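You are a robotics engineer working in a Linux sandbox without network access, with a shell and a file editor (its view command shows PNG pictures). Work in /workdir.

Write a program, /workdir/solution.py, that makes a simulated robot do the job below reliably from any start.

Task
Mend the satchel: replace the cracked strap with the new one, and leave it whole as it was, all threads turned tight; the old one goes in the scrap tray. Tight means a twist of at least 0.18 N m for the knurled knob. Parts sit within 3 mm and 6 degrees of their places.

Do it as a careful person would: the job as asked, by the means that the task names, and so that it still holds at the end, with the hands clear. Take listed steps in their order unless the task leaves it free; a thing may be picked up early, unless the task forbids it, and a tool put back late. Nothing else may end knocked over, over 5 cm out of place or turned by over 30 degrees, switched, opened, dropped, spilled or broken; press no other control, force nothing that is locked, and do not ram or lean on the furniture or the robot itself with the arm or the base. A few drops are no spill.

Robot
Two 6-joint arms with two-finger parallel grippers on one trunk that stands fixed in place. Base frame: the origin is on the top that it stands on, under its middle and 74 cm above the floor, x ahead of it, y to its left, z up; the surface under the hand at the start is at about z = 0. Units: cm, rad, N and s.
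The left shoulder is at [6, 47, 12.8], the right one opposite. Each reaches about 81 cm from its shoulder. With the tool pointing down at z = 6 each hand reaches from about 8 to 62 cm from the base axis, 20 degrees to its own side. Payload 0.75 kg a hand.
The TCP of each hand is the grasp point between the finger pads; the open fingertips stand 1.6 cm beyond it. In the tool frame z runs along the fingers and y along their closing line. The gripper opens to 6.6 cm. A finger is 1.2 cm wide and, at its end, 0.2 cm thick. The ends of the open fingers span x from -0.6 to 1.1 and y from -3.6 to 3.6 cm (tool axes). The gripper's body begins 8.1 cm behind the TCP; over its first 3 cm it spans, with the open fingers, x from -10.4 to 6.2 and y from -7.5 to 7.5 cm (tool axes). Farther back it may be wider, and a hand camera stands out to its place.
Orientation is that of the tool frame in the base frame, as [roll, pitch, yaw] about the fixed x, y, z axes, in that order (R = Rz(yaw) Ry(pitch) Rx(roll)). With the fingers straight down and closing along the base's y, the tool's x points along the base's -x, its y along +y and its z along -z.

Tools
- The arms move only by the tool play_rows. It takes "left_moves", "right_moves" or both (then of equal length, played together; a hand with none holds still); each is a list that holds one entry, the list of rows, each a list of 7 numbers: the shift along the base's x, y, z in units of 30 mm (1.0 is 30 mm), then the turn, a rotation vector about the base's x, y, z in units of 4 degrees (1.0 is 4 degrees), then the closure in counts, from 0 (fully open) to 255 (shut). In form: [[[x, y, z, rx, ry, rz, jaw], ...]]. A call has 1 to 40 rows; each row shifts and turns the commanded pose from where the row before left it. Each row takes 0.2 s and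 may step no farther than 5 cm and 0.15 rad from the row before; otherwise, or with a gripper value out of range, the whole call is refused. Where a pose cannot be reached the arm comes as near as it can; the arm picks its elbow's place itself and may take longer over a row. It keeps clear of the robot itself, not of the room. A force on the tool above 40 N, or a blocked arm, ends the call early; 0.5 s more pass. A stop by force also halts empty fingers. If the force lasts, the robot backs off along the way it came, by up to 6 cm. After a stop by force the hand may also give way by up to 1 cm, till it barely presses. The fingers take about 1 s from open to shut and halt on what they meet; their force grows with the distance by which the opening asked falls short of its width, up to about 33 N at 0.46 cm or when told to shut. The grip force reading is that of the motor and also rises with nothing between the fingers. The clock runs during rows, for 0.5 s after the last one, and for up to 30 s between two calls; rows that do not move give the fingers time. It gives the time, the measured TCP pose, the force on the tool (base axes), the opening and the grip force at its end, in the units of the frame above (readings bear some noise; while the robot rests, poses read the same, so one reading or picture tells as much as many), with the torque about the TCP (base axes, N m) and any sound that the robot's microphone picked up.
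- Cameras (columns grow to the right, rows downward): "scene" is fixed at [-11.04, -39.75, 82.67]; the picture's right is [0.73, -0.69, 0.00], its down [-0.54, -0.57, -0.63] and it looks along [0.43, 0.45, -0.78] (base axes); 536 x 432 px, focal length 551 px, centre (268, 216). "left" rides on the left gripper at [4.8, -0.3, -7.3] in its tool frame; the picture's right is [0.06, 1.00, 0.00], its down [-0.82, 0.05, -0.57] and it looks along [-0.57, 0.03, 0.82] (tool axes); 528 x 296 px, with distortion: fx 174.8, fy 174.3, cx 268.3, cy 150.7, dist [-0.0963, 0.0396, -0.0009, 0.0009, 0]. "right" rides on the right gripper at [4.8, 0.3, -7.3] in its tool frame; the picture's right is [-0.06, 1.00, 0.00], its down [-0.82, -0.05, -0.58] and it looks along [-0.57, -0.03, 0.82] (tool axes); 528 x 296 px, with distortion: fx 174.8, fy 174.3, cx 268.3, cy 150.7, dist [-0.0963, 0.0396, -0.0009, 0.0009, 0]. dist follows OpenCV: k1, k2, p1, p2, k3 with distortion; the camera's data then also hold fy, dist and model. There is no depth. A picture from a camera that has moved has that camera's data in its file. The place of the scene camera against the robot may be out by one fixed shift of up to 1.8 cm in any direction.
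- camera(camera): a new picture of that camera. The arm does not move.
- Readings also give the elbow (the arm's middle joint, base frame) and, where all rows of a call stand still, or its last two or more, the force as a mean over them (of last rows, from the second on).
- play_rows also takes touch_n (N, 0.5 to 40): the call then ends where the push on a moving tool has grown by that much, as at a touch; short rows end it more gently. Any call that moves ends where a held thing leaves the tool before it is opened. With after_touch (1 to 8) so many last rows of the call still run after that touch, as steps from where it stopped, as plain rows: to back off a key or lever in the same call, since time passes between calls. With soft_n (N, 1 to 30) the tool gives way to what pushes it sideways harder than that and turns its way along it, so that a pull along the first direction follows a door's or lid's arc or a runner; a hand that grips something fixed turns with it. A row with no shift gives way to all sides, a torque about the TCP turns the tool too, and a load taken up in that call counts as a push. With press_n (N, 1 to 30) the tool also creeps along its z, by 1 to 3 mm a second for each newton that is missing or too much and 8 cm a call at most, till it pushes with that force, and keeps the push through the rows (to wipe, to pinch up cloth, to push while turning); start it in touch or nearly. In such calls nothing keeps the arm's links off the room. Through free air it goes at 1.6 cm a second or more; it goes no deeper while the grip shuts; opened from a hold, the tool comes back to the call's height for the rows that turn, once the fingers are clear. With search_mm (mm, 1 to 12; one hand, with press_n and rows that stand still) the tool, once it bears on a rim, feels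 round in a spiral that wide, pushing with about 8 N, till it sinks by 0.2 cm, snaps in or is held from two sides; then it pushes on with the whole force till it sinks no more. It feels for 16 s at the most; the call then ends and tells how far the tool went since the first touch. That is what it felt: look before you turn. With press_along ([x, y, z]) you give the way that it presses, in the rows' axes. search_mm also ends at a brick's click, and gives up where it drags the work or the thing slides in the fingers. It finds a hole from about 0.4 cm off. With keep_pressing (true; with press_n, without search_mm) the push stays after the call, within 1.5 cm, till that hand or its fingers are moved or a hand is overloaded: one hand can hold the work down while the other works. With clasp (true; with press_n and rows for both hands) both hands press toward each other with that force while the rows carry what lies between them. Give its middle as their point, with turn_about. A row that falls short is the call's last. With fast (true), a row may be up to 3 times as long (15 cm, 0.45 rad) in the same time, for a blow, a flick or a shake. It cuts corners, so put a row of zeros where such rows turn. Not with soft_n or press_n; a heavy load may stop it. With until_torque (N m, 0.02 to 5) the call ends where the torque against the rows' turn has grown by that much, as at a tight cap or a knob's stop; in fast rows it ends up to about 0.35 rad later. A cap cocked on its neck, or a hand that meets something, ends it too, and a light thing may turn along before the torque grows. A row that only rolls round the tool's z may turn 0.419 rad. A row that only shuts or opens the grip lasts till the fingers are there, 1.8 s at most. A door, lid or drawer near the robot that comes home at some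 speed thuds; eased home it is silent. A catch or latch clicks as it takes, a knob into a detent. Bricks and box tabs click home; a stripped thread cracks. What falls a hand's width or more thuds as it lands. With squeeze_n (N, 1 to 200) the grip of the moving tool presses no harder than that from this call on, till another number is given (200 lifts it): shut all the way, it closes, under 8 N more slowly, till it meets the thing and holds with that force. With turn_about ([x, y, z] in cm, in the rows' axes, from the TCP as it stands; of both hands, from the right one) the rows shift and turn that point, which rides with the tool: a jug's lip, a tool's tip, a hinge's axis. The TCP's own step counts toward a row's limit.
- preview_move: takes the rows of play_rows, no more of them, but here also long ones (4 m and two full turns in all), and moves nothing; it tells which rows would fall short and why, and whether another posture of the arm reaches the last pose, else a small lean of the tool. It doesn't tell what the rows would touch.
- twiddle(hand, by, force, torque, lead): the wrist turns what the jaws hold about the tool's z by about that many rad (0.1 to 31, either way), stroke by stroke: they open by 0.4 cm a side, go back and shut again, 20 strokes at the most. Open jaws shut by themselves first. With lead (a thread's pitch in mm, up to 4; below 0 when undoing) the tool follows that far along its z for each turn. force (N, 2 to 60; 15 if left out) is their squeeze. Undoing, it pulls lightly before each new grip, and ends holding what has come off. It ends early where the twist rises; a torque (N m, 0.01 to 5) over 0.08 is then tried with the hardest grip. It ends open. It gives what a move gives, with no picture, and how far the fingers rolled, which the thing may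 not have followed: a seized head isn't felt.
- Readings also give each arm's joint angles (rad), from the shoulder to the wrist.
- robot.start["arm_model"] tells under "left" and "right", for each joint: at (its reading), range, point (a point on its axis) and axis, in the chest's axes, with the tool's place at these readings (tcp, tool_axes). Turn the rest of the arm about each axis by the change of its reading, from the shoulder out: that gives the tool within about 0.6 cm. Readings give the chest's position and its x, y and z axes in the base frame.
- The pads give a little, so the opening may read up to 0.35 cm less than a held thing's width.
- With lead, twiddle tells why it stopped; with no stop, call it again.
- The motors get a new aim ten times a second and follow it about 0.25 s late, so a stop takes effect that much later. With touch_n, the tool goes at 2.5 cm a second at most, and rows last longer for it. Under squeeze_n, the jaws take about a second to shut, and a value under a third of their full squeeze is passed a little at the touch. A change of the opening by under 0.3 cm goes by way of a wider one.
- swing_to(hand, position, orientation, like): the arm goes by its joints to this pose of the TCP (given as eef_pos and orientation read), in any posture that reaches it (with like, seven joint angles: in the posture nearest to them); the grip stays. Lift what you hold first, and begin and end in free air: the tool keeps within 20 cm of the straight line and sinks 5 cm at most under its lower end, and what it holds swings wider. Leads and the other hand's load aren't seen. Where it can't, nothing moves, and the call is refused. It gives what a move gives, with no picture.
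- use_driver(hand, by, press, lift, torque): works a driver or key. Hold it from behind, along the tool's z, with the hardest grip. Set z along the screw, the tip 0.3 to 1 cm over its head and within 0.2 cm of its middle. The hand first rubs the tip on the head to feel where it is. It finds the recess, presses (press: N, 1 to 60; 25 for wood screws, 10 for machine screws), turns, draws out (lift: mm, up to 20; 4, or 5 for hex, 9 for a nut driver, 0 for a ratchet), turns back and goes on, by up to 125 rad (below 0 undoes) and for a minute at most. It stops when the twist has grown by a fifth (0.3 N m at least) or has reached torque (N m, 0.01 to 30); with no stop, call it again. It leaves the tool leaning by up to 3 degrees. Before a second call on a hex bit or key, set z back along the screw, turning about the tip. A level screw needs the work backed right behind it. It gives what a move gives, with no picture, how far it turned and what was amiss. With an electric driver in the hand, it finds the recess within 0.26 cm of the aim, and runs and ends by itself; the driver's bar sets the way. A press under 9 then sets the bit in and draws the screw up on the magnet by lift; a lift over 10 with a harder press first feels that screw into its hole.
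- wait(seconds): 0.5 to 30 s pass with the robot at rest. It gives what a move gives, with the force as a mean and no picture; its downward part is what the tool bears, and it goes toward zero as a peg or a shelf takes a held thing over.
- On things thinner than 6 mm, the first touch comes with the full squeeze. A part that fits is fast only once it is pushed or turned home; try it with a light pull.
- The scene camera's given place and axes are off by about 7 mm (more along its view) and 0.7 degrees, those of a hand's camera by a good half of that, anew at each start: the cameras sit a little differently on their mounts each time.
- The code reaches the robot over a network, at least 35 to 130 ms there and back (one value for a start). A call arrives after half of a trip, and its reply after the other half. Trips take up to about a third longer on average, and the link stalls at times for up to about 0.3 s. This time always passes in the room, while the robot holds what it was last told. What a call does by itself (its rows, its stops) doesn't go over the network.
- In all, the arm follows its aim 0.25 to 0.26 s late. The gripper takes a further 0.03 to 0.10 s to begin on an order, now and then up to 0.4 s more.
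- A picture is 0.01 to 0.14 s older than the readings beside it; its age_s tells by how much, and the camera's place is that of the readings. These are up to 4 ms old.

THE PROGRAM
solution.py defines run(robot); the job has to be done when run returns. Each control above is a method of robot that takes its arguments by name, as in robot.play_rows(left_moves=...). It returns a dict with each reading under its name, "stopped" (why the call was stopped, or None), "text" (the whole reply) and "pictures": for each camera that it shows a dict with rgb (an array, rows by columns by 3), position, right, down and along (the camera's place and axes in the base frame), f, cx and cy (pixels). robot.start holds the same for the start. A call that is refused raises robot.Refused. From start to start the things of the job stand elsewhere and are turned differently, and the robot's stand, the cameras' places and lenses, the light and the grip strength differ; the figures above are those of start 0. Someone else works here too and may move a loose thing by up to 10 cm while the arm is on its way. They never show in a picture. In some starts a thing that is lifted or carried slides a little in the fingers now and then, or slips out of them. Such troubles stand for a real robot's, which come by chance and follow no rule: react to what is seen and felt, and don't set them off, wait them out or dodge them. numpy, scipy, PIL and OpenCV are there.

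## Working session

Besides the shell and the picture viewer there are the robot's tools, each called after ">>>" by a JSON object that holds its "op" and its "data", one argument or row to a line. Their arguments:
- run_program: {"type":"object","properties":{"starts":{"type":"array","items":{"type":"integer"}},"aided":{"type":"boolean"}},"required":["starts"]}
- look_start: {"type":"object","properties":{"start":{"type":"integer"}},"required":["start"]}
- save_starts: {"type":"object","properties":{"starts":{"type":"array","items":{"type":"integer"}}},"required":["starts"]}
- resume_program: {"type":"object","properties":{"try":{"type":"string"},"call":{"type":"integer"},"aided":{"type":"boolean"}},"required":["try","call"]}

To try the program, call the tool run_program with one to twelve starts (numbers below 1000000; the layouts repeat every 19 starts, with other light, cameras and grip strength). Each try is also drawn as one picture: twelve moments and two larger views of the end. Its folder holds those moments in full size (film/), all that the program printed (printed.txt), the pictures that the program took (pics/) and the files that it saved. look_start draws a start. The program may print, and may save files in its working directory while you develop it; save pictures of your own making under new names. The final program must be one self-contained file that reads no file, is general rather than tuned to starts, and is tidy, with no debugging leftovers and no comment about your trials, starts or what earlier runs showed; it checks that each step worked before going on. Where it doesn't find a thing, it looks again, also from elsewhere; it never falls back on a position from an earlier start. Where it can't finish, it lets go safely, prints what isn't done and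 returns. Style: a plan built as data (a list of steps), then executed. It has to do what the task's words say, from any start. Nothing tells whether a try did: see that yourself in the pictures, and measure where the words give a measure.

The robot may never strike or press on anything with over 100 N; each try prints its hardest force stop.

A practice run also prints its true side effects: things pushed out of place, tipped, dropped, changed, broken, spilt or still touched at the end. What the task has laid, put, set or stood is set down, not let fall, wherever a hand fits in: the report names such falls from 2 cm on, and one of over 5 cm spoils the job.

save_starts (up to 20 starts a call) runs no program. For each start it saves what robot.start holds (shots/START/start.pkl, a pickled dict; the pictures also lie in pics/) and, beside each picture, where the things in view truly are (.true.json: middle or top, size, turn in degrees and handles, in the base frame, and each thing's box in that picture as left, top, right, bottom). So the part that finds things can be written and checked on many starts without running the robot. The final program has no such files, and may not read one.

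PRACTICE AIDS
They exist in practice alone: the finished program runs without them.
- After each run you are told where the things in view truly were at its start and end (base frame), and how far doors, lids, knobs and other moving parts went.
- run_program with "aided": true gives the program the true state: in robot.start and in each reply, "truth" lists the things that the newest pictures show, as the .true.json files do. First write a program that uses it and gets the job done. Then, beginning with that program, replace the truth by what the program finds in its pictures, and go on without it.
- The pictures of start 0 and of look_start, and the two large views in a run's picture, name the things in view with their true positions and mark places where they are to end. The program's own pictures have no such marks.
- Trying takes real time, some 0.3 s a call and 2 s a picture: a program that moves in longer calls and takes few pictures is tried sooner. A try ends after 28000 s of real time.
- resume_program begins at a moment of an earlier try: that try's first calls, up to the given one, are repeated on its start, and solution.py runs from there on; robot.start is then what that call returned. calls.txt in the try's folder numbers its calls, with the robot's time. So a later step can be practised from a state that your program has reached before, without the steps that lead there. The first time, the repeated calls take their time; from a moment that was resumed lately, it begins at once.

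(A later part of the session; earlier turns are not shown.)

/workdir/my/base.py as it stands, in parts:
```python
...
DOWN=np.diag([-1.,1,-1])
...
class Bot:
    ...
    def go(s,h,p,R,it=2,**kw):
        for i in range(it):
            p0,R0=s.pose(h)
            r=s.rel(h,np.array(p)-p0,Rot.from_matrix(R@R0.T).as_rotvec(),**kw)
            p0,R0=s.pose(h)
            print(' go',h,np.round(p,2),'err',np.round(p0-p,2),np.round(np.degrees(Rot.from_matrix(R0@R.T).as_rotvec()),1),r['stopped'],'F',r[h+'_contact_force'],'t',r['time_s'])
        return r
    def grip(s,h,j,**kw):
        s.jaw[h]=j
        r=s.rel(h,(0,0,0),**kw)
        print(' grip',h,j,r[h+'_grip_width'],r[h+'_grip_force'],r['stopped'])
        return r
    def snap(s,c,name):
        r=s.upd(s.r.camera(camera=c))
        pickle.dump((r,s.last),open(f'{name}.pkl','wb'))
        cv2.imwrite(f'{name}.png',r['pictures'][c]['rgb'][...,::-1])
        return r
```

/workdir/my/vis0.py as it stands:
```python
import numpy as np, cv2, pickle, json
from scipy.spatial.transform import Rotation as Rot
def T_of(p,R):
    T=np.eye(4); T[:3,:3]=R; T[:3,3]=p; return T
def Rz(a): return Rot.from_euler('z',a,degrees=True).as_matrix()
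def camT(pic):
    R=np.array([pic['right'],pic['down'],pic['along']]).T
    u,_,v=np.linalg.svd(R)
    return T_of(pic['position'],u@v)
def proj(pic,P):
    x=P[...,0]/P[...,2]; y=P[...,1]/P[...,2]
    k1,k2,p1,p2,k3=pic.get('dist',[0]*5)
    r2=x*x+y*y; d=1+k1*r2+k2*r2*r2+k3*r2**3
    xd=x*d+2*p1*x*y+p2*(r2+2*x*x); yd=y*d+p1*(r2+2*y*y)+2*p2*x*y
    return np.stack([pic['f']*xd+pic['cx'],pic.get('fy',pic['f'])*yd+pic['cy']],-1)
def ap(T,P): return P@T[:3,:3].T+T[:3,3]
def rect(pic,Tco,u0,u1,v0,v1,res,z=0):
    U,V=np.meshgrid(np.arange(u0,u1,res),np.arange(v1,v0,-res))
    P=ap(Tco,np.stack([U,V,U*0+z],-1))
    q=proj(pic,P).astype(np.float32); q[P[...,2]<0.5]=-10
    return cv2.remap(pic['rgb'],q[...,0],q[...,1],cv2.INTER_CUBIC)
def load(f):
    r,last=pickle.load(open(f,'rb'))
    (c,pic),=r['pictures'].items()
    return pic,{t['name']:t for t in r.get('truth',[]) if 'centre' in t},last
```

```bash
cd /workdir; cat >> my/vis0.py <<'E'

def delta(x):
    return T_of(x[:3],Rot.from_rotvec(x[3:]).as_matrix())
def seg(a,b,n):
    t=(np.arange(n)+.5)/n
    a=np.array(a,float);b=np.array(b,float)
    return a+(b-a)*t[:,None], np.tile((b-a)/np.linalg.norm(b-a),(n,1))
def arc(c,r,a0,a1,n):
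    a=np.radians(a0+(a1-a0)*(np.arange(n)+.5)/n); s=np.sign(a1-a0)
    return np.array(c)+r*np.stack([np.cos(a),np.sin(a),0*a],1), s*np.stack([-np.sin(a),np.cos(a),0*a],1)
SP0=np.array([-2.55,8.1,12.75,2.6,-9.05,12.6,2.0,-0.3])
def stitches(sp=SP0):
    ff,fr,fw,r1,bf,bw,r2,bz=sp
    parts=[]
    for s in (1,-1):
        parts+=[seg((ff,s*2.3,0),(ff,s*(fw-r1),0),14),arc((ff+r1,s*(fw-r1),0),r1,180,180-90*s,7),seg((ff+r1,s*fw,0),(fr-.3,s*fw,0),13),seg((fr,s*(fw-.3),0),(fr,0,0),18),
                seg((bf,s*1.5,bz),(bf,s*(bw-r2),bz),16),arc((bf+r2,s*(bw-r2),bz),r2,180,180-90*s,6),seg((bf+r2,s*bw,bz),(-2.2,s*bw,bz),8)]
    return np.vstack([p[0] for p in parts]),np.vstack([p[1] for p in parts])
def samp(img,q):
    sh=q.shape[:-1]
    q=q.reshape(sh[0],-1,2).astype(np.float32)
    o=cv2.remap(img,q[...,0],q[...,1],cv2.INTER_LINEAR,borderMode=cv2.BORDER_REPLICATE)
    return o.reshape(sh+img.shape[2:])
def ridges(pic,Tco,P,D,reach):
    rgb=pic['rgb'].astype(np.float32); H,W=rgb.shape[:2]
    g=np.log(rgb[...,1]+rgb[...,2]+20)
    C=ap(Tco,P); q=proj(pic,C); t=proj(pic,ap(Tco,P+0.02*D))-q
    t/=np.linalg.norm(t,axis=1,keepdims=True); n=np.stack([-t[:,1],t[:,0]],1)
    ok=(C[:,2]>2)&(np.hypot(C[:,0],C[:,1])<1.95*C[:,2])&(q[:,0]>3)&(q[:,0]<W-4)&(q[:,1]>3)&(q[:,1]<H-4)
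    w=6
    s=np.arange(-2*reach-w,2*reach+w+1)*0.5
    pts=q[:,None,None]+s[None,:,None,None]*n[:,None,None]+np.arange(-3,4)[None,None,:,None]*t[:,None,None]
    pr=samp(g,pts).mean(2)
    r=pr[:,w:-w]-np.maximum(pr[:,:-2*w],pr[:,2*w:])
    r2=pr[:,w:-w]-0.5*(pr[:,:-2*w]+pr[:,2*w:])
    i=np.clip(np.argmax(r,1),1,r.shape[1]-2); a=np.arange(len(i))
    # centroid
    off=np.zeros(len(i))
    for j in a:
        k=i[j]+w; p=pr[j,k-5:k+6]; p=np.exp(p); base=max(p[0],p[-1]); v=np.clip(p-(base+0.4*(p.max()-base)),0,None)
        off[j]=s[k]+(v@np.arange(-5,6))*0.5/max(v.sum(),1e-6)
    st=r[a,i]
    ok&=st>0.25
    return q+off[:,None]*n,n,ok,st
from scipy.optimize import least_squares
def fit_satchel(pic,Tco,sp=SP0,reaches=(24,16,10,6,3,3)):
    P,D=stitches(sp)
    for reach in reaches:
        q,n,ok,st=ridges(pic,Tco,P,D,reach)
        def f(x): return np.r_[((proj(pic,ap(Tco@delta(x),P[ok]))-q[ok])*n[ok]).sum(1),x[:3]*0.2,x[3:]*5]
        r=least_squares(f,np.zeros(6),loss='cauchy',f_scale=max(reach/5,0.5))
        Tco=Tco@delta(r.x)
    res=r.fun[:-6]
    ok[ok]=np.abs(res)<1.2
    return Tco,ok,q,n,np.sqrt(np.mean(res[np.abs(res)<1.2]**2)) if ok.any() else 9
def draw(pic,Tco,P,sc=2,col=(0,255,0),im=None):
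    if im is None: im=cv2.resize(pic['rgb'][...,::-1],None,fx=sc,fy=sc,interpolation=cv2.INTER_CUBIC)
    C=ap(Tco,P); C=C[(C[:,2]>0.5)&(np.hypot(C[:,0],C[:,1])<2.2*C[:,2])]
    for p in proj(pic,C): cv2.circle(im,(int((p[0]+.5)*sc*16-8),int((p[1]+.5)*sc*16-8)),16,col,-1,cv2.LINE_AA,4)
    return im
def sheet(ims,cols,f):
    ims=list(ims)
    H=max(i.shape[0] for i in ims); W=max(i.shape[1] for i in ims)
    ims=[cv2.copyMakeBorder(i,0,H-i.shape[0],0,W-i.shape[1],0) for i in ims]
    while len(ims)%cols: ims.append(ims[0]*0)
    cv2.imwrite(f,np.vstack([np.hstack(ims[i:i+cols]) for i in range(0,len(ims),cols)]))
E
cat > my/t2.py <<'E'
import sys; sys.path.insert(0,'my')
from vis0 import *
rng=np.random.default_rng(0)
data=[]
for s in [5,14,16]:
    for i in range(28):
        pic,T,last=load(f'runs/005_start{s}/c{i:02d}.pkl')
        st=json.load(open(f'shots/{s}/pics/000_scene.true.json'))['things']
        k=[t for t in st if t['name']=='knurled knob'][0]; To=T_of([*k['centre'][:2],6.0],Rz(k['yaw']+90))
        T0=np.linalg.inv(camT(pic))@To
        best=None
        for tr in range(6):
            x=np.r_[rng.normal(0,1,3),rng.normal(0,.04,3)]*(tr>0)
            r=fit_satchel(pic,T0@delta(x))
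            if best is None or r[1].sum()>best[1].sum(): best=r
        Tco,ok,q,n,rms=best
        h='right' if i<14 else 'left'
        Tc=To@np.linalg.inv(Tco)
        print(s,i,ok.sum(),round(rms,2),np.round(Tc[:3,3]-camT(pic)[:3,3],2),np.round(np.degrees(Rot.from_matrix(Tc[:3,:3]@camT(pic)[:3,:3].T).as_rotvec()),1))
        data.append(dict(s=s,i=i,h=h,pic=pic,last=last,To=To,Tco=Tco,ok=ok,q=q,n=n))
pickle.dump(data,open('my/cal.pkl','wb'))
sheet([draw(d['pic'],d['Tco'],stitches()[0],1) for d in data[::7]],3,'my/a.png')
E
time python3 my/t2.py
```

```text
5 0 58 0.14 [ 0.82 -0.3  -0.84] [-6.5 -1.2  0.9]
5 1 39 0.18 [ 0.85 -0.15 -0.58] [-6.7 -2.3  0.3]
5 2 76 0.24 [ 0.63  0.21 -0.14] [-5.8 -2.   1.4]
5 3 90 0.23 [ 0.62 -0.05 -0.38] [-5.3 -2.5  0.9]
5 4 107 0.18 [ 0.69  0.02 -0.4 ] [-5.6 -2.7  0.7]
5 5 89 0.27 [ 0.9  -0.09 -0.51] [-6.  -2.2  1.2]
5 6 86 0.11 [ 0.28  0.25 -0.34] [-6.1 -2.2  0.1]
5 7 85 0.19 [ 0.64  0.14 -0.19] [-5.5 -2.6 -0.3]
5 8 95 0.19 [0.42 0.51 0.09] [-5.7 -2.   0.5]
5 9 84 0.22 [ 0.31  0.4  -0.16] [-5.8 -1.8  0.4]
5 10 51 0.12 [ 0.71  0.51 -0.77] [-6.4 -1.2  1.4]
5 11 84 0.23 [ 0.71 -0.14 -0.9 ] [-6.3 -1.8  1.7]
5 12 64 0.23 [ 0.64 -0.14 -0.73] [-6.2 -2.   1.3]
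5 13 80 0.15 [ 0.63 -0.18 -0.81] [-6.  -2.   1.9]
5 14 76 0.18 [-0.12 -0.14 -0.26] [-0.3 -0.2  0.4]
5 15 104 0.2 [-0.2   0.08 -0.32] [-0.1 -0.7  0.2]
5 16 102 0.17 [-0.33  0.1  -0.34] [ 0.  -0.6  0.3]
5 17 95 0.18 [-0.18  0.09 -0.27] [-0.3 -0.4  0.3]
5 18 101 0.25 [-0.19 -0.07 -0.28] [-0.2 -0.4  0.4]
5 19 99 0.17 [-0.24  0.24 -0.3 ] [-0.2 -0.5  0.3]
5 20 85 0.26 [-0.29  0.06 -0.31] [ 0.4 -0.6  0.4]
5 21 84 0.37 [-0.14 -0.01 -0.2 ] [ 0.3 -0.4  0.3]
5 22 83 0.35 [-0.16  0.03 -0.26] [ 0.2 -0.6  0.5]
5 23 81 0.09 [-0.33  0.39 -0.23] [ 0.2 -0.3  0.2]
5 24 107 0.19 [-0.24  0.08 -0.28] [-0.2 -0.7  0.3]
5 25 87 0.11 [-0.3   0.32 -0.25] [ 0.2 -0.2  0.3]
5 26 69 0.18 [-0.39  0.09 -0.31] [ 0.4 -0.8  0.5]
5 27 87 0.3 [-0.28  0.33 -0.3 ] [-0.6 -0.8  0.4]
14 0 79 0.22 [ 0.24 -0.68  0.07] [-2.1  1.2 -1. ]
14 1 63 0.1 [ 0.45 -1.08 -0.  ] [-1.2  2.4  0.1]
14 2 89 0.23 [ 0.43 -0.5   0.19] [-1.7  1.1 -0.9]
14 3 100 0.24 [ 0.33 -0.49  0.23] [-1.3  1.5 -0.8]
14 4 59 0.25 [ 0.37 -0.81  0.25] [-1.7  1.1 -0.3]
14 5 108 0.19 [ 0.33 -0.66  0.14] [-1.5  1.2 -0.4]
14 6 52 0.08 [ 0.37 -1.05  0.11] [-2.1  1.6 -0.8]
14 7 55 0.21 [ 0.38 -0.83 -0.04] [-2.   1.  -1.6]
14 8 66 0.21 [ 0.4  -0.83  0.11] [-1.3  1.2 -0.6]
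14 9 87 0.29 [ 0.47 -0.66  0.3 ] [-1.6  1.5 -0.1]
14 10 91 0.17 [ 0.35 -0.58  0.16] [-1.6  1.  -0.8]
14 11 73 0.16 [ 0.41 -0.56  0.2 ] [-1.5  1.1 -0.6]
14 12 67 0.18 [ 0.35 -0.88 -0.08] [-1.5  0.2 -1. ]
14 13 52 0.19 [ 0.28 -0.74  0.08] [-2.   1.1 -1.2]
14 14 97 0.2 [-0.41  0.78  0.  ] [-1.8  1.9 -3.5]
14 15 88 0.21 [-0.61  0.55 -0.02] [-1.2  2.1 -3.6]
14 16 83 0.19 [-0.52  0.67 -0.08] [-1.9  1.2 -3.5]
14 17 90 0.26 [-0.11  0.65 -0.11] [-0.4  2.1 -3.3]
14 18 69 0.24 [-0.6   0.41 -0.02] [-2.2  0.6 -3.2]
14 19 86 0.08 [ 0.13  0.56 -0.17] [-1.8  2.  -3.5]
14 20 85 0.1 [ 0.16  0.54 -0.19] [-0.9  1.7 -3.6]
14 21 59 0.21 [-0.43  0.89 -0.16] [-0.7  1.6 -4. ]
14 22 96 0.23 [ 0.44  0.5  -0.03] [-0.8  3.  -3.2]
14 23 118 0.26 [-0.51  0.76  0.06] [-2.   1.7 -3.4]
14 24 61 0.11 [7.21 2.33 2.22] [-6.3 18.  -3.5]
14 25 80 0.33 [-0.62  0.64 -0.2 ] [-0.6  1.6 -3.7]
14 26 76 0.14 [-0.65  0.61 -0.05] [-1.4  1.4 -3.4]
14 27 87 0.23 [0.06 0.79 0.  ] [-0.7  2.5 -3.6]
16 0 94 0.16 [-1.85 -0.04  0.26] [-0.3 -1.4 -1.4]
16 1 79 0.17 [-1.31  1.71  0.06] [-1.1 -1.8 -1.5]
16 2 84 0.2 [-1.87  0.42  0.44] [-0.7 -1.9 -1.5]
16 3 107 0.28 [-1.45  1.34  0.32] [-1.1 -1.6 -1.4]
16 4 119 0.25 [-1.5   1.09  0.28] [-1.  -1.4 -1.1]
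16 5 97 0.21 [-1.89  0.69 -0.2 ] [ 0.2 -1.7 -1.2]
16 6 72 0.15 [-1.55  1.19 -0.1 ] [-0.4 -2.  -1.2]
16 7 88 0.3 [-1.7  -0.11  0.4 ] [-0.5 -1.7 -1.1]
16 8 56 0.16 [-1.87  0.09  0.4 ] [-0.7 -2.2 -1.4]
16 9 78 0.22 [-1.62  0.95  0.23] [-0.6 -1.8 -1.2]
16 10 99 0.27 [-1.33  1.33  0.32] [-1.1 -1.6 -1.4]
16 11 81 0.34 [-1.81  0.68 -0.06] [-0.  -1.6 -1. ]
16 12 129 0.23 [-1.88  0.4   0.09] [-0.3 -1.8 -1.1]
16 13 68 0.16 [-1.61  0.98  0.01] [ 0.1 -1.9 -1. ]
16 14 72 0.17 [ 2.76 -0.4   0.03] [ 3.1  4.9 -0.3]
16 15 81 0.18 [ 0.3   0.23 -1.42] [ 3.1 -0.9 -0.3]
16 16 61 0.16 [-0.21 -0.32 -1.25] [ 3.1 -2.6  0.1]
16 17 74 0.32 [ 0.4   0.2  -1.22] [ 3.2 -0.9  0.3]
16 18 47 0.28 [ 0.59  0.08 -1.24] [ 3.2 -1.3  0.3]
16 19 91 0.22 [ 0.18 -0.11 -1.24] [ 3.1 -1.6 -0.7]
16 20 98 0.32 [ 0.2  -0.11 -1.5 ] [ 3.5 -1.2 -0.4]
16 21 88 0.29 [ 0.43 -0.15 -1.  ] [ 2.8 -1.7 -0. ]
16 22 68 0.17 [ 0.22  0.08 -1.42] [ 3.4 -0.9 -0.4]
16 23 125 0.38 [ 0.18 -0.21 -1.19] [ 3.6 -0.6 -1.2]
16 24 67 0.07 [ 0.11  0.43 -1.47] [ 2.9 -0.5 -0.7]
16 25 63 0.11 [ 0.38  0.45 -1.39] [ 2.7 -1.  -0.1]
16 26 83 0.2 [ 0.04 -0.35 -1.15] [ 3.5 -1.5 -0.5]
16 27 104 0.36 [-0.09  0.01 -1.55] [ 3.3 -1.1 -1. ]
real	0m20.953s
user	0m19.627s
sys	0m1.693s
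```

View /workdir/my/a.png

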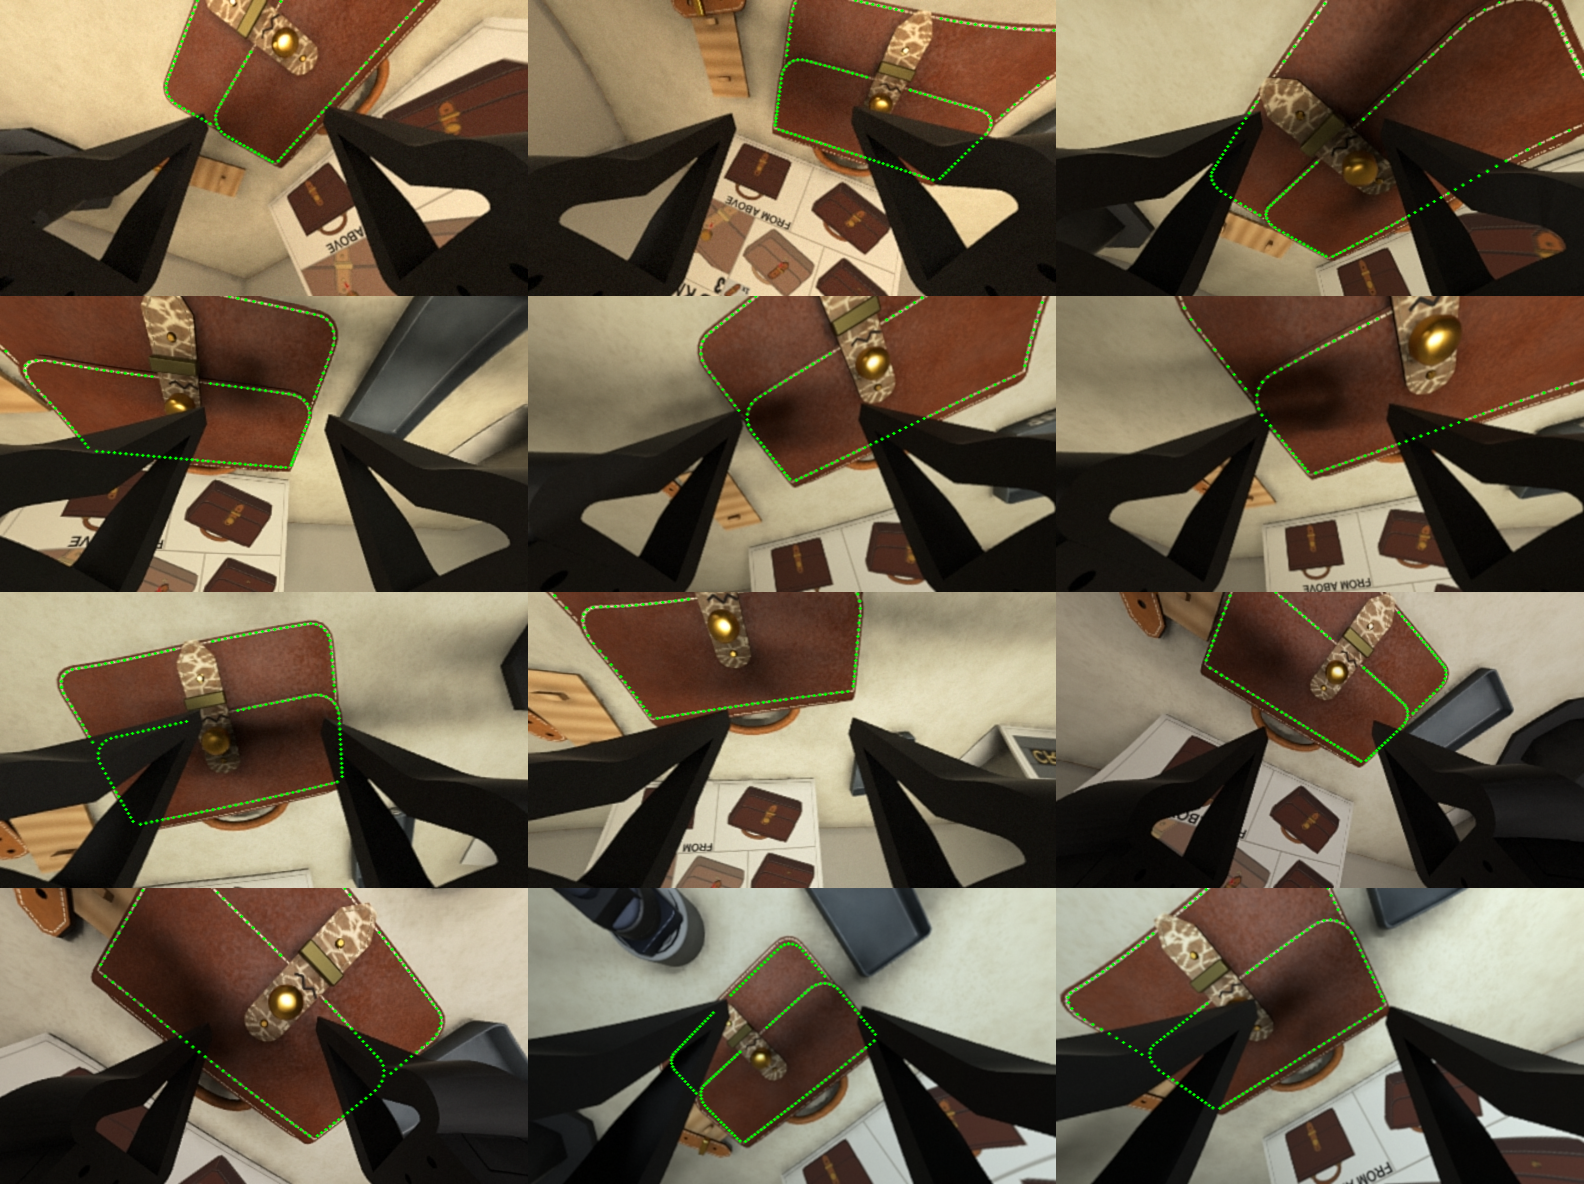

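```bash
cd /workdir; cat >> my/vis0.py <<'E'
class Kin:
    def __init__(s,start,h):
        m=start['arm_model'][h]; ix=[0,1,3,4,5,6]
        s.at=np.array(m['at'])[ix]; s.pt=np.array(m['point'])[ix]+start['chest position']; s.ax=np.array(m['axis'])[ix]
        s.ax/=np.linalg.norm(s.ax,axis=1,keepdims=True)
        u,_,v=np.linalg.svd(np.array(m['tool_axes']).T)
        s.T0=T_of(np.array(m['tcp'])+start['chest position'],u@v)
    def fk(s,q):
        T=np.eye(4)
        for p,a,d in zip(s.pt,s.ax,q-s.at):
            R=Rot.from_rotvec(a*d).as_matrix(); T=T@T_of(p-R@p,R)
        return T@s.T0
def toolT(last,h): return T_of(last[h+'_eef_pos'],Rot.from_euler('xyz',last[h+'_orientation']).as_matrix())
def qof(last,h): return np.array(last[h+'_joint angles'])[[0,1,3,4,5,6]]
def err6(A,B): return np.r_[A[:3,3]-B[:3,3],np.degrees(Rot.from_matrix(A[:3,:3]@B[:3,:3].T).as_rotvec())]
E
cat > my/t3.py <<'E'
import sys; sys.path.insert(0,'my')
from vis0 import *
np.set_printoptions(suppress=True,precision=2,linewidth=160)
data=[d for d in pickle.load(open('my/cal.pkl','rb')) if (d['s'],d['i']) not in [(14,24),(16,14),(16,16)]]
from scipy.sparse import lil_matrix
def ba(intr):
    grp=sorted({(d['s'],d['h']) for d in data})
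    def pc(d,x):
        p=dict(d['pic'])
        if intr:
            g=x[8+4*grp.index((d['s'],d['h'])):][:4]
            p['f']*=1+g[0]; p['fy']*=1+g[0]; p['cx']+=g[1]; p['cy']+=g[2]; p['dist']=np.array(p['dist'])+[g[3],0,0,0,0]
        return p
    def f(x):
        sp=SP0+x[:8]; P,_=stitches(sp); o=[]
        for j,d in enumerate(data):
            o.append(((proj(pc(d,x),ap(d['Tco']@delta(x[32+6*j:38+6*j]),P[d['ok']]))-d['q'][d['ok']])*d['n'][d['ok']]).sum(1))
        return np.r_[np.concatenate(o),x[0]*100,x[2]*100,x[8:32]*1e-3]
    n=sum(d['ok'].sum() for d in data)
    S=lil_matrix((n+26,32+6*len(data))); S[:,:32]=1; a=0
    for j,d in enumerate(data):
        S[a:a+d['ok'].sum(),32+6*j:38+6*j]=1; a+=d['ok'].sum()
    r=least_squares(f,np.zeros(S.shape[1]),jac_sparsity=S,loss='soft_l1',f_scale=0.3,x_scale='jac',max_nfev=30)
    print(np.round(SP0+r.x[:8],3),np.sqrt(np.mean(r.fun**2))); print(r.x[8:32].reshape(6,4)*[100,1,1,100])
    return r.x
ba(True)
x=ba(False)
for j,d in enumerate(data): d['Tco']=d['Tco']@delta(x[32+6*j:38+6*j])
pickle.dump(data,open('my/cal2.pkl','wb'))
E
time python3 my/t3.py
cat > my/t4.py <<'E'
import sys; sys.path.insert(0,'my')
from vis0 import *
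np.set_printoptions(suppress=True,precision=2,linewidth=160)
data=pickle.load(open('my/cal2.pkl','rb'))
for s in [5,14,16]:
  st=pickle.load(open(f'shots/{s}/start.pkl','rb'))
  for h in ['right','left']:
    K=Kin(st,h); D=[d for d in data if d['s']==s and d['h']==h]
    print(s,h,'fk vs reading',np.abs([err6(K.fk(qof(d['last'],h)),toolT(d['last'],h)) for d in D]).mean(0))
    Ms=[np.linalg.inv(toolT(d['last'],h))@camT(d['pic']) for d in D]
    M=Ms[0]; print('   mount spread',np.std([err6(m,M) for m in Ms],0))
    def f(x):
        o=[]
        for d in D:
            q=qof(d['last'],h)
            Tc=K.fk(q+x[:6])@np.linalg.inv(K.fk(q))@camT(d['pic'])@delta(x[6:12])
            To=d['To']@T_of([x[12],x[13],0],Rz(x[14]))
            o.append(err6(Tc,To@np.linalg.inv(d['Tco']))*[10,10,10,3,3,3])
        return np.r_[np.concatenate(o),x[:6]/0.04,x[6:9]/0.3,x[9:12]/0.005,x[12:14]/0.1,x[14]/0.3]
    r=least_squares(f,np.zeros(15))
    print('   dq deg',np.degrees(r.x[:6]),'mount',r.x[6:9],np.degrees(r.x[9:12]),r.x[12:])
    e=r.fun[:6*len(D)].reshape(-1,6)/[10,10,10,3,3,3]
    print('   resid rms',np.sqrt((e**2).mean(0)))
E
python3 my/t4.py
```

```text
[-2.55  8.01 12.75  2.79 -9.02 12.65  1.98 -0.34] 0.09778662266738405
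[[ 0.13 -0.72 -0.33 -0.11]
 [ 0.3  -0.4   0.02 -0.11]
 [-0.09 -0.34 -0.38 -0.03]
 [ 0.45 -0.76  0.28 -0.13]
 [ 0.13 -0.19 -0.14 -0.05]
 [ 0.3  -0.52  0.02 -0.08]]
[-2.55  8.   12.75  2.79 -9.02 12.64  1.98 -0.34] 0.10051271095867959
[[0. 0. 0. 0.]
 [0. 0. 0. 0.]
 [0. 0. 0. 0.]
 [0. 0. 0. 0.]
 [0. 0. 0. 0.]
 [0. 0. 0. 0.]]
5 right fk vs reading [0.02 0.02 0.03 0.08 0.05 0.04]
   mount spread [0.03 0.03 0.03 0.08 0.09 0.06]
   dq deg [ 0.41  1.52 -1.11 -3.8   3.98  0.85] mount [ 0.31  0.35 -0.05] [-0.31 -0.19 -0.15] [-0.22 -0.19 -0.82]
   resid rms [0.06 0.17 0.06 0.16 0.11 0.09]
5 left fk vs reading [0.03 0.02 0.04 0.06 0.03 0.04]
   mount spread [0.05 0.03 0.02 0.06 0.07 0.06]
   dq deg [ 0.2  -0.05  0.05  0.08  0.    0.1 ] mount [0.17 0.01 0.4 ] [-0.24 -0.06 -0.07] [ 0.08 -0.09 -0.35]
   resid rms [0.03 0.05 0.02 0.07 0.07 0.07]
14 right fk vs reading [0.02 0.02 0.02 0.05 0.05 0.05]
   mount spread [0.03 0.02 0.02 0.07 0.05 0.12]
   dq deg [-0.9  -0.07  0.25  1.15  2.02 -0.13] mount [-0.11  0.26  0.2 ] [-0.18 -0.2  -0.13] [ 0.02  0.07 -0.12]
   resid rms [0.04 0.04 0.02 0.08 0.11 0.07]
14 left fk vs reading [0.03 0.02 0.03 0.06 0.05 0.05]
   mount spread [0.04 0.03 0.04 0.08 0.14 0.09]
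   dq deg [-0.32 -0.07 -0.05  1.87  0.26 -3.98] mount [ 0.45 -0.2   0.44] [ 0.34 -0.26 -0.15] [-0.01 -0.01  0.08]
   resid rms [0.03 0.03 0.03 0.08 0.09 0.09]
16 right fk vs reading [0.03 0.02 0.02 0.06 0.05 0.06]
   mount spread [0.04 0.04 0.02 0.08 0.05 0.09]
   dq deg [ 0.95  0.21  0.05 -1.05 -0.45  1.78] mount [ 0.32 -0.74 -0.89] [-0.12  0.06  0.05] [0.07 0.05 0.41]
   resid rms [0.04 0.05 0.03 0.09 0.09 0.05]
16 left fk vs reading [0.04 0.02 0.03 0.06 0.05 0.02]
   mount spread [0.07 0.07 0.03 0.13 0.08 0.06]
   dq deg [ 0.49  0.85 -0.63 -1.83  1.81  0.64] mount [0.02 0.03 1.  ] [-0.05  0.25  0.16] [-0.04  0.07  0.13]
   resid rms [0.04 0.06 0.05 0.07 0.09 0.04]
real	0m7.613s
user	0m7.714s
sys	0m0.092s
```

```bash
cd /workdir; python3 - <<'E'
import sys; sys.path.insert(0,'my')
from vis0 import *
ims=[load(f'runs/005_start14/c{i:02d}.pkl')[0]['rgb'] for i in range(14)]
m=np.percentile(np.array(ims),85,axis=0)
m=(255*(m/255)**0.5).astype(np.uint8)[90:,:,::-1]
im=cv2.resize(m,None,fx=3.4,fy=3.4,interpolation=cv2.INTER_CUBIC)
for x in range(0,528,20): cv2.putText(im,str(x),(int(x*3.4),12),0,0.4,(255,0,0)); cv2.line(im,(int((x+.5)*3.4),14),(int((x+.5)*3.4),24),(255,0,0))
for y in range(100,296,20): cv2.putText(im,str(y),(880,int((y-90)*3.4)),0,0.4,(255,0,0)); cv2.line(im,(870,int((y-89.5)*3.4)),(900,int((y-89.5)*3.4)),(255,0,0))
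g=load('runs/004_start5/g120.pkl')[0]['rgb'][90:,:,::-1]
g=(255*(g/255)**0.5).astype(np.uint8)
cv2.imwrite('my/a.png',np.vstack([im,cv2.resize(g,None,fx=3.4,fy=3.4,interpolation=cv2.INTER_CUBIC)]))
E
```

```text
(no output)
```

View /workdir/my/a.png

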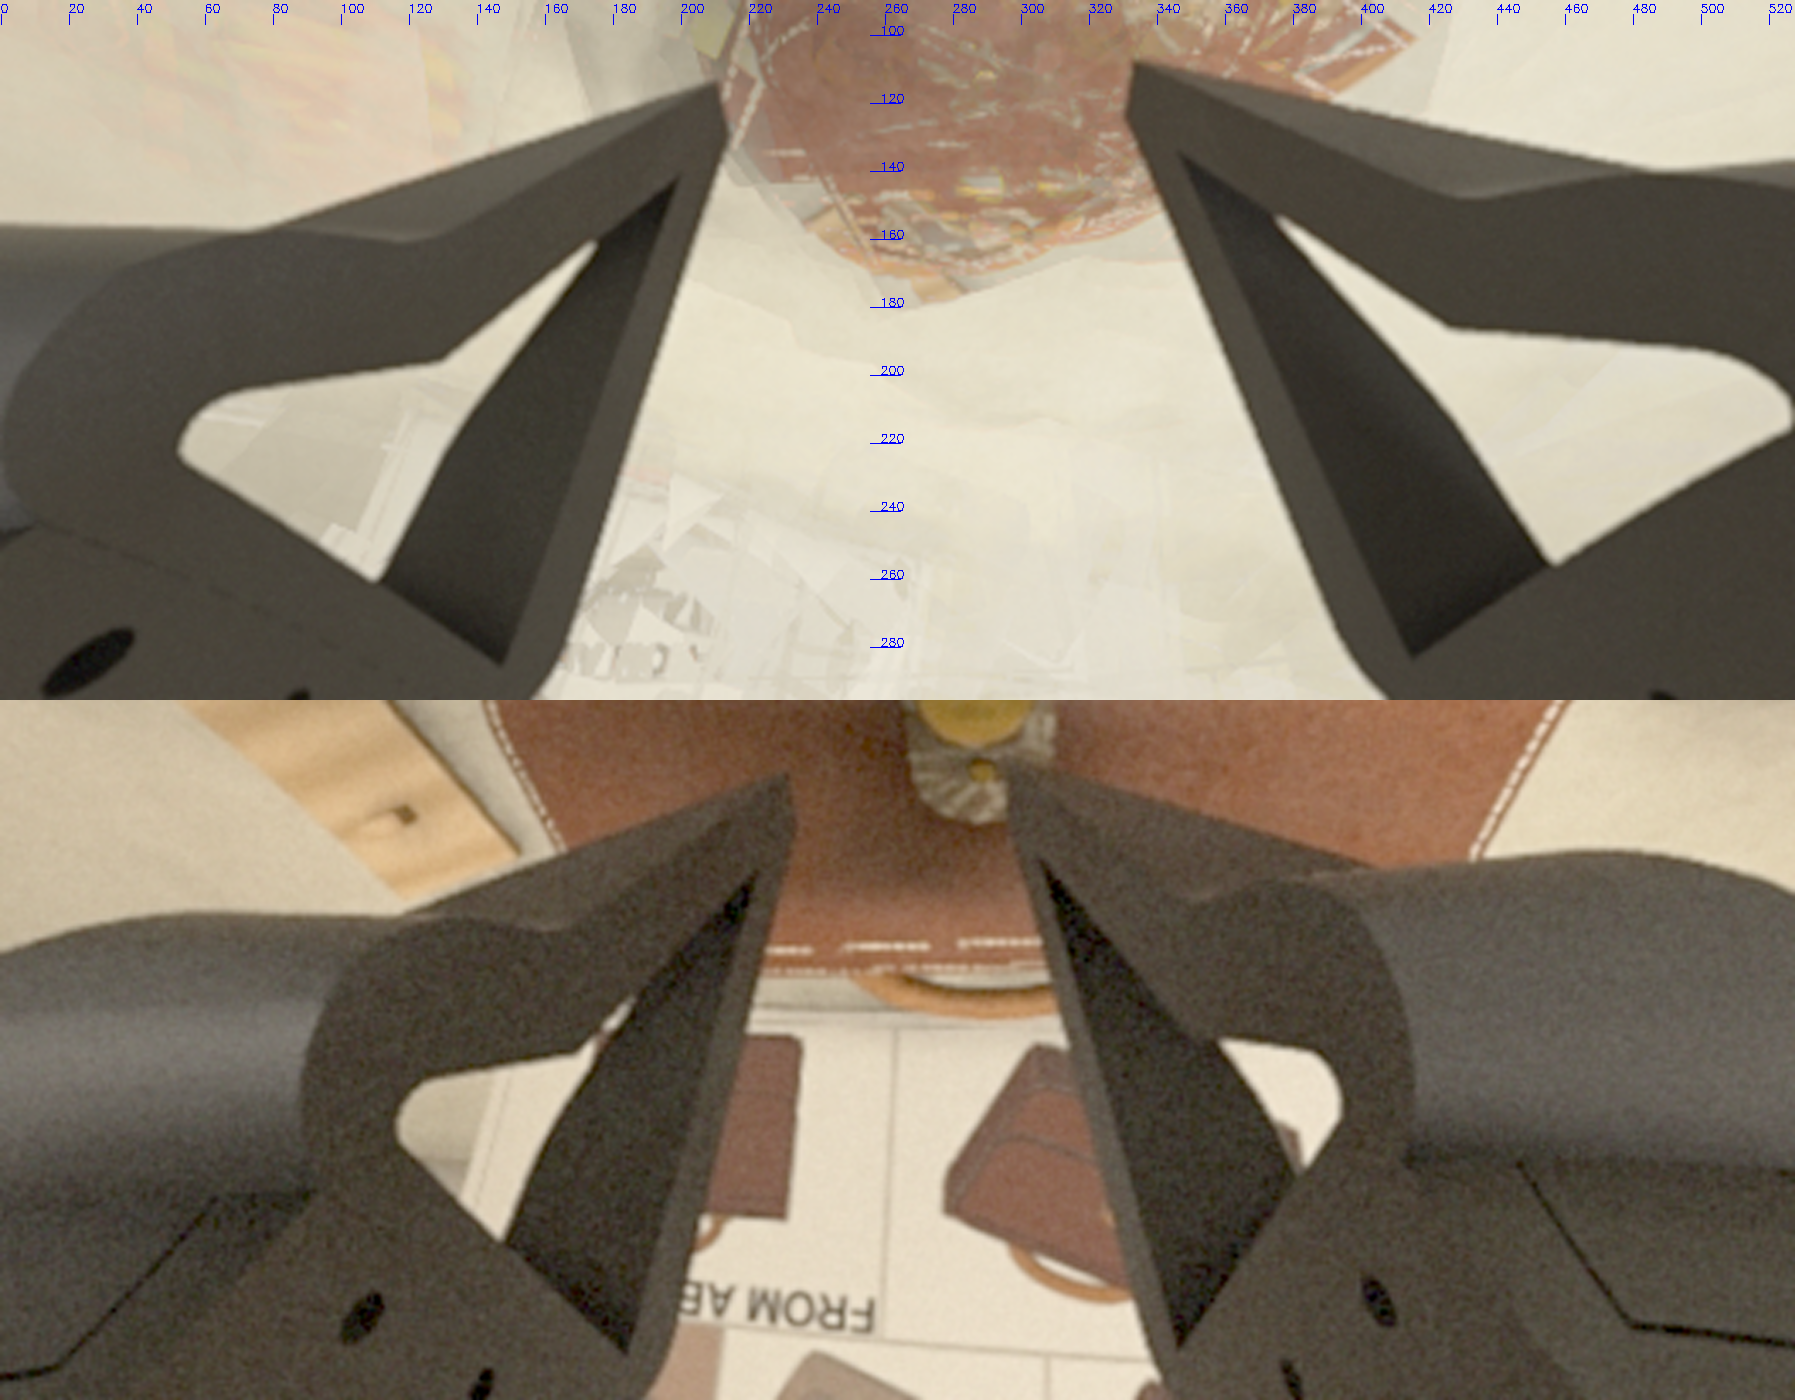

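>>> {"op": "save_starts", "data": {
  "starts": [19,20,21,22,23,24,25,26,27,28,29,30,31,32,33,34,35,36,37,38]
}}

```text
shots/19: start.pkl, pics/000_scene.true.json, pics/000_right.true.json, pics/000_left.true.json
shots/20: start.pkl, pics/000_scene.true.json, pics/000_right.true.json, pics/000_left.true.json
shots/21: start.pkl, pics/000_scene.true.json, pics/000_right.true.json, pics/000_left.true.json
shots/22: start.pkl, pics/000_scene.true.json, pics/000_right.true.json, pics/000_left.true.json
shots/23: start.pkl, pics/000_scene.true.json, pics/000_right.true.json, pics/000_left.true.json
shots/24: start.pkl, pics/000_scene.true.json, pics/000_right.true.json, pics/000_left.true.json
shots/25: start.pkl, pics/000_scene.true.json, pics/000_right.true.json, pics/000_left.true.json
shots/26: start.pkl, pics/000_scene.true.json, pics/000_right.true.json, pics/000_left.true.json
shots/27: start.pkl, pics/000_scene.true.json, pics/000_right.true.json, pics/000_left.true.json
shots/28: start.pkl, pics/000_scene.true.json, pics/000_right.true.json, pics/000_left.true.json
shots/29: start.pkl, pics/000_scene.true.json, pics/000_right.true.json, pics/000_left.true.json
shots/30: start.pkl, pics/000_scene.true.json, pics/000_right.true.json, pics/000_left.true.json
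shots/31: start.pkl, pics/000_scene.true.json, pics/000_right.true.json, pics/000_left.true.json
shots/32: start.pkl, pics/000_scene.true.json, pics/000_right.true.json, pics/000_left.true.json
shots/33: start.pkl, pics/000_scene.true.json, pics/000_right.true.json, pics/000_left.true.json
shots/34: start.pkl, pics/000_scene.true.json, pics/000_right.true.json, pics/000_left.true.json
shots/35: start.pkl, pics/000_scene.true.json, pics/000_right.true.json, pics/000_left.true.json
shots/36: start.pkl, pics/000_scene.true.json, pics/000_right.true.json, pics/000_left.true.json
shots/37: start.pkl, pics/000_scene.true.json, pics/000_right.true.json, pics/000_left.true.json
shots/38: start.pkl, pics/000_scene.true.json, pics/000_right.true.json, pics/000_left.true.json
```

>>> {"op": "save_starts", "data": {
  "starts": [39,40,41,42,43,44,45,46,47,48,49,50,51,52,53,54,55,56,57,58]
}}

```text
shots/39: start.pkl, pics/000_scene.true.json, pics/000_right.true.json, pics/000_left.true.json
shots/40: start.pkl, pics/000_scene.true.json, pics/000_right.true.json, pics/000_left.true.json
shots/41: start.pkl, pics/000_scene.true.json, pics/000_right.true.json, pics/000_left.true.json
shots/42: start.pkl, pics/000_scene.true.json, pics/000_right.true.json, pics/000_left.true.json
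shots/43: start.pkl, pics/000_scene.true.json, pics/000_right.true.json, pics/000_left.true.json
shots/44: start.pkl, pics/000_scene.true.json, pics/000_right.true.json, pics/000_left.true.json
shots/45: start.pkl, pics/000_scene.true.json, pics/000_right.true.json, pics/000_left.true.json
shots/46: start.pkl, pics/000_scene.true.json, pics/000_right.true.json, pics/000_left.true.json
shots/47: start.pkl, pics/000_scene.true.json, pics/000_right.true.json, pics/000_left.true.json
shots/48: start.pkl, pics/000_scene.true.json, pics/000_right.true.json, pics/000_left.true.json
shots/49: start.pkl, pics/000_scene.true.json, pics/000_right.true.json, pics/000_left.true.json
shots/50: start.pkl, pics/000_scene.true.json, pics/000_right.true.json, pics/000_left.true.json
shots/51: start.pkl, pics/000_scene.true.json, pics/000_right.true.json, pics/000_left.true.json
shots/52: start.pkl, pics/000_scene.true.json, pics/000_right.true.json, pics/000_left.true.json
shots/53: start.pkl, pics/000_scene.true.json, pics/000_right.true.json, pics/000_left.true.json
shots/54: start.pkl, pics/000_scene.true.json, pics/000_right.true.json, pics/000_left.true.json
shots/55: start.pkl, pics/000_scene.true.json, pics/000_right.true.json, pics/000_left.true.json
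shots/56: start.pkl, pics/000_scene.true.json, pics/000_right.true.json, pics/000_left.true.json
shots/57: start.pkl, pics/000_scene.true.json, pics/000_right.true.json, pics/000_left.true.json
shots/58: start.pkl, pics/000_scene.true.json, pics/000_right.true.json, pics/000_left.true.json
```

```bash
cd /workdir; sed -i "s/pic\['f'\]\*xd+pic\['cx'\]/pic['f']*xd+pic['cx']-0.5/; s/\*yd+pic\['cy'\]/*yd+pic['cy']-0.5/; s/^SP0=.*/SP0=np.array([-2.55,8.0,12.75,2.8,-9.02,12.65,2.0,-0.34])/" my/vis0.py
cat >> my/vis0.py <<'E'
def mount0(h):
    s=1 if h=='right' else -1
    return T_of([4.8,0.28*s,-7.33],Rot.from_euler('xyz',[-35.1,0,90+3.43*s],degrees=True).as_matrix())
def finger_pts(V,width,n=10):
    Ps=[];Ds=[];Sg=[]
    for sg in (1,-1):
        for j,(a,b) in enumerate(V):
            f=np.array([1,sg,1]); o=np.array([0,width/2,0])
            P,D=seg((a+o)*f,(b+o)*f,n if j!=1 else 3); Ps.append(P);Ds.append(D);Sg.append(np.full(len(P),sg))
    return np.vstack(Ps),np.vstack(Ds),np.concatenate(Sg)
def edges(pic,g,Tco,P,D,sign,reach,thr):
    H,W=g.shape[:2]
    C=ap(Tco,P); q=proj(pic,C); t=proj(pic,ap(Tco,P+0.02*D))-q
    t/=np.linalg.norm(t,axis=1,keepdims=True); n=np.stack([-t[:,1],t[:,0]],1)*sign[:,None]
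    s=np.arange(-2*reach-4,2*reach+5)*0.5
    pts=q[:,None,None]+s[None,:,None,None]*n[:,None,None]+np.arange(-2,3)[None,None,:,None]*t[:,None,None]
    pr=samp(g,pts).mean(2)
    lg=np.log(pr+8); r=lg[:,8:]-lg[:,:-8]
    dark=pr[:,:-8]<70
    r=r*dark
    i=np.argmax(r,1); a=np.arange(len(i)); off=np.zeros(len(i))
    for j in a:
        k=np.clip(i[j]+5,6,len(s)-7); d=np.clip(np.diff(pr[j,k-6:k+7]),0,None)**2
        off[j]=s[k]+(d@(np.arange(12)-5.5))*0.5/max(d.sum(),1e-6)
    q=q+off[:,None]*n
    ok=(r[a,i]>thr)&(q[:,0]>3)&(q[:,0]<W-4)&(q[:,1]>3)&(q[:,1]<H-4)
    return q,n,ok
def fit_mount(pic,M,V,width,reaches=(40,25,12,6,3)):
    P,D,sg=finger_pts(V,width); g=pic['rgb'].max(2).astype(np.float32)
    x=np.zeros(6)
    for reach in reaches:
        q,n,ok=edges(pic,g,np.linalg.inv(M@delta(x)),P,D,sg*1.0,reach,0.45)
        def f(x): return np.r_[((proj(pic,ap(np.linalg.inv(M@delta(x)),P[ok]))-q[ok])*n[ok]).sum(1),x[:3]/0.4*0.3,x[3:]/0.005*max(0.3,reach/5)]
        r=least_squares(f,x,loss='soft_l1' if reach>12 else 'cauchy',f_scale=max(reach/6,0.5)); x=r.x
    res=r.fun[:-6]; ok[ok]=np.abs(res)<2
    return x,ok,q,n,np.sqrt(np.mean(res[np.abs(res)<2]**2))
E
cat > my/t5.py <<'E'
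import sys; sys.path.insert(0,'my')
from vis0 import *
np.set_printoptions(suppress=True,precision=3,linewidth=160)
pic=load('runs/005_start14/c00.pkl')[0]
M=mount0('right')@delta(np.r_[-0.11,0.26,0.2,np.radians([-.18,-.2,-.13])]); Mi=np.linalg.inv(M)
pairs=dict(A=((210.5,114),(333.5,107.5)),B=((213.5,128),(331,124)),C=((167,272),(392,273)),D=((78,157),(485,140)),E=((174,161),(376,153)),F=((130,195),(426,186)),G=((70,205),(495,192)),H=((56,227),(520,221)),I=((111,260),(457,256)))
X={}
for k,(l,r) in pairs.items():
    s=least_squares(lambda p:np.r_[proj(pic,ap(Mi,p*[1,-1,1]))-l,proj(pic,ap(Mi,p))-r],[0,3.5,0]); X[k]=s.x-[0,3.3,0]; print(k,X[k],s.fun)
def tr(a,b,m=0.08): return (X[a]+(X[b]-X[a])*m,X[b]+(X[a]-X[b])*m)
V=np.array([tr('D','A'),tr('A','B',0.2),tr('B','C'),tr('E','F',.15),tr('F','G'),tr('H','I')])
np.save('my/V0.npy',V)
P,D,sg=finger_pts(V,6.6)
im=draw(pic,Mi,P)
q=proj(pic,ap(Mi,P)); t=proj(pic,ap(Mi,P+0.02*D))-q; t/=np.linalg.norm(t,axis=1,keepdims=True); n=np.stack([-t[:,1],t[:,0]],1)*sg[:,None]
for a,b in zip(q,n): cv2.line(im,tuple((a*2).astype(int)),tuple((a*2+b*10).astype(int)),(0,0,255))
cv2.imwrite('my/a.png',im)
E
python3 my/t5.py
```

```text
A [-3.42   3.937 11.883] [ 0.006  0.089 -0.004 -0.087]
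B [-2.636  1.924  6.463] [ 0.061  1.024 -0.044 -1.001]
C [-4.081  1.618 -4.54 ] [-0.015  2.62  -0.069 -2.448]
D [ 0.639  4.933 -1.821] [ 0.049  1.089 -0.048 -0.978]
E [-4.717  5.65   4.603] [ 0.023  0.57  -0.027 -0.547]
F [-1.915  4.037 -1.783] [ 0.02   1.082 -0.049 -1.01 ]
G [ 1.311  1.637 -4.814] [ 0.031  0.592 -0.    -0.526]
H [ 0.514  2.46  -4.942] [ 0.216  2.774  0.118 -2.405]
I [-3.891  4.542 -4.034] [ 0.04   1.126  0.031 -1.008]
```

View /workdir/my/a.png

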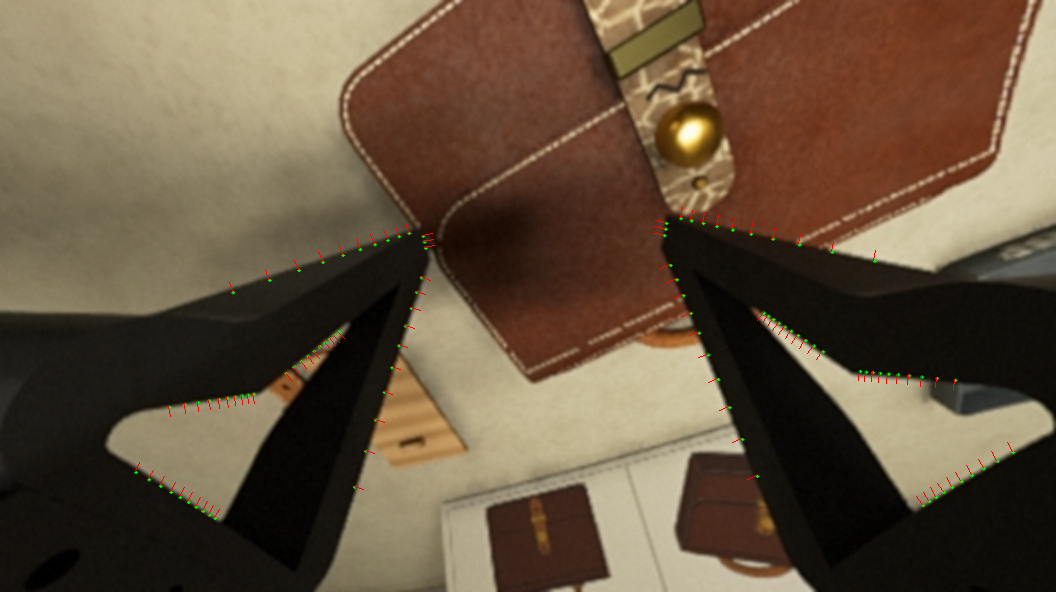

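```bash
cd /workdir; cat > my/e4.py <<'E'
def run(robot):
    b=Bot(robot)
    T=b.truth
    k=np.array(T['knurled knob']['centre'])
    for h,o,sg in [('right','left',1),('left','right',-1)]:
        b.go(o,[32,28*sg,22],DOWN,it=1)
        b.go(h,[30,-28*sg,20],DOWN,it=1)
        for j in [0,40,80,120,160]:
            b.grip(h,j); b.snap(h,f'g{h}{j}')
        b.grip(h,0)
        b.go(h,k+[0,-3*sg,9],DOWN,it=1)
        for i,a in enumerate([0,40,80,120,60,0,-40,-80,-120,-60]):
            b.go(h,k+[0,-3*sg,9],Rz(a*1.0 if abs(a)<100 or a*sg>0 else np.sign(a)*90)@DOWN,it=1)
            b.snap(h,f'r{h}{i}')
        b.go(h,k+[0,-3*sg,12],DOWN,it=1)
E
cat my/base.py my/e4.py > solution.py
```

```text
(no output)
```

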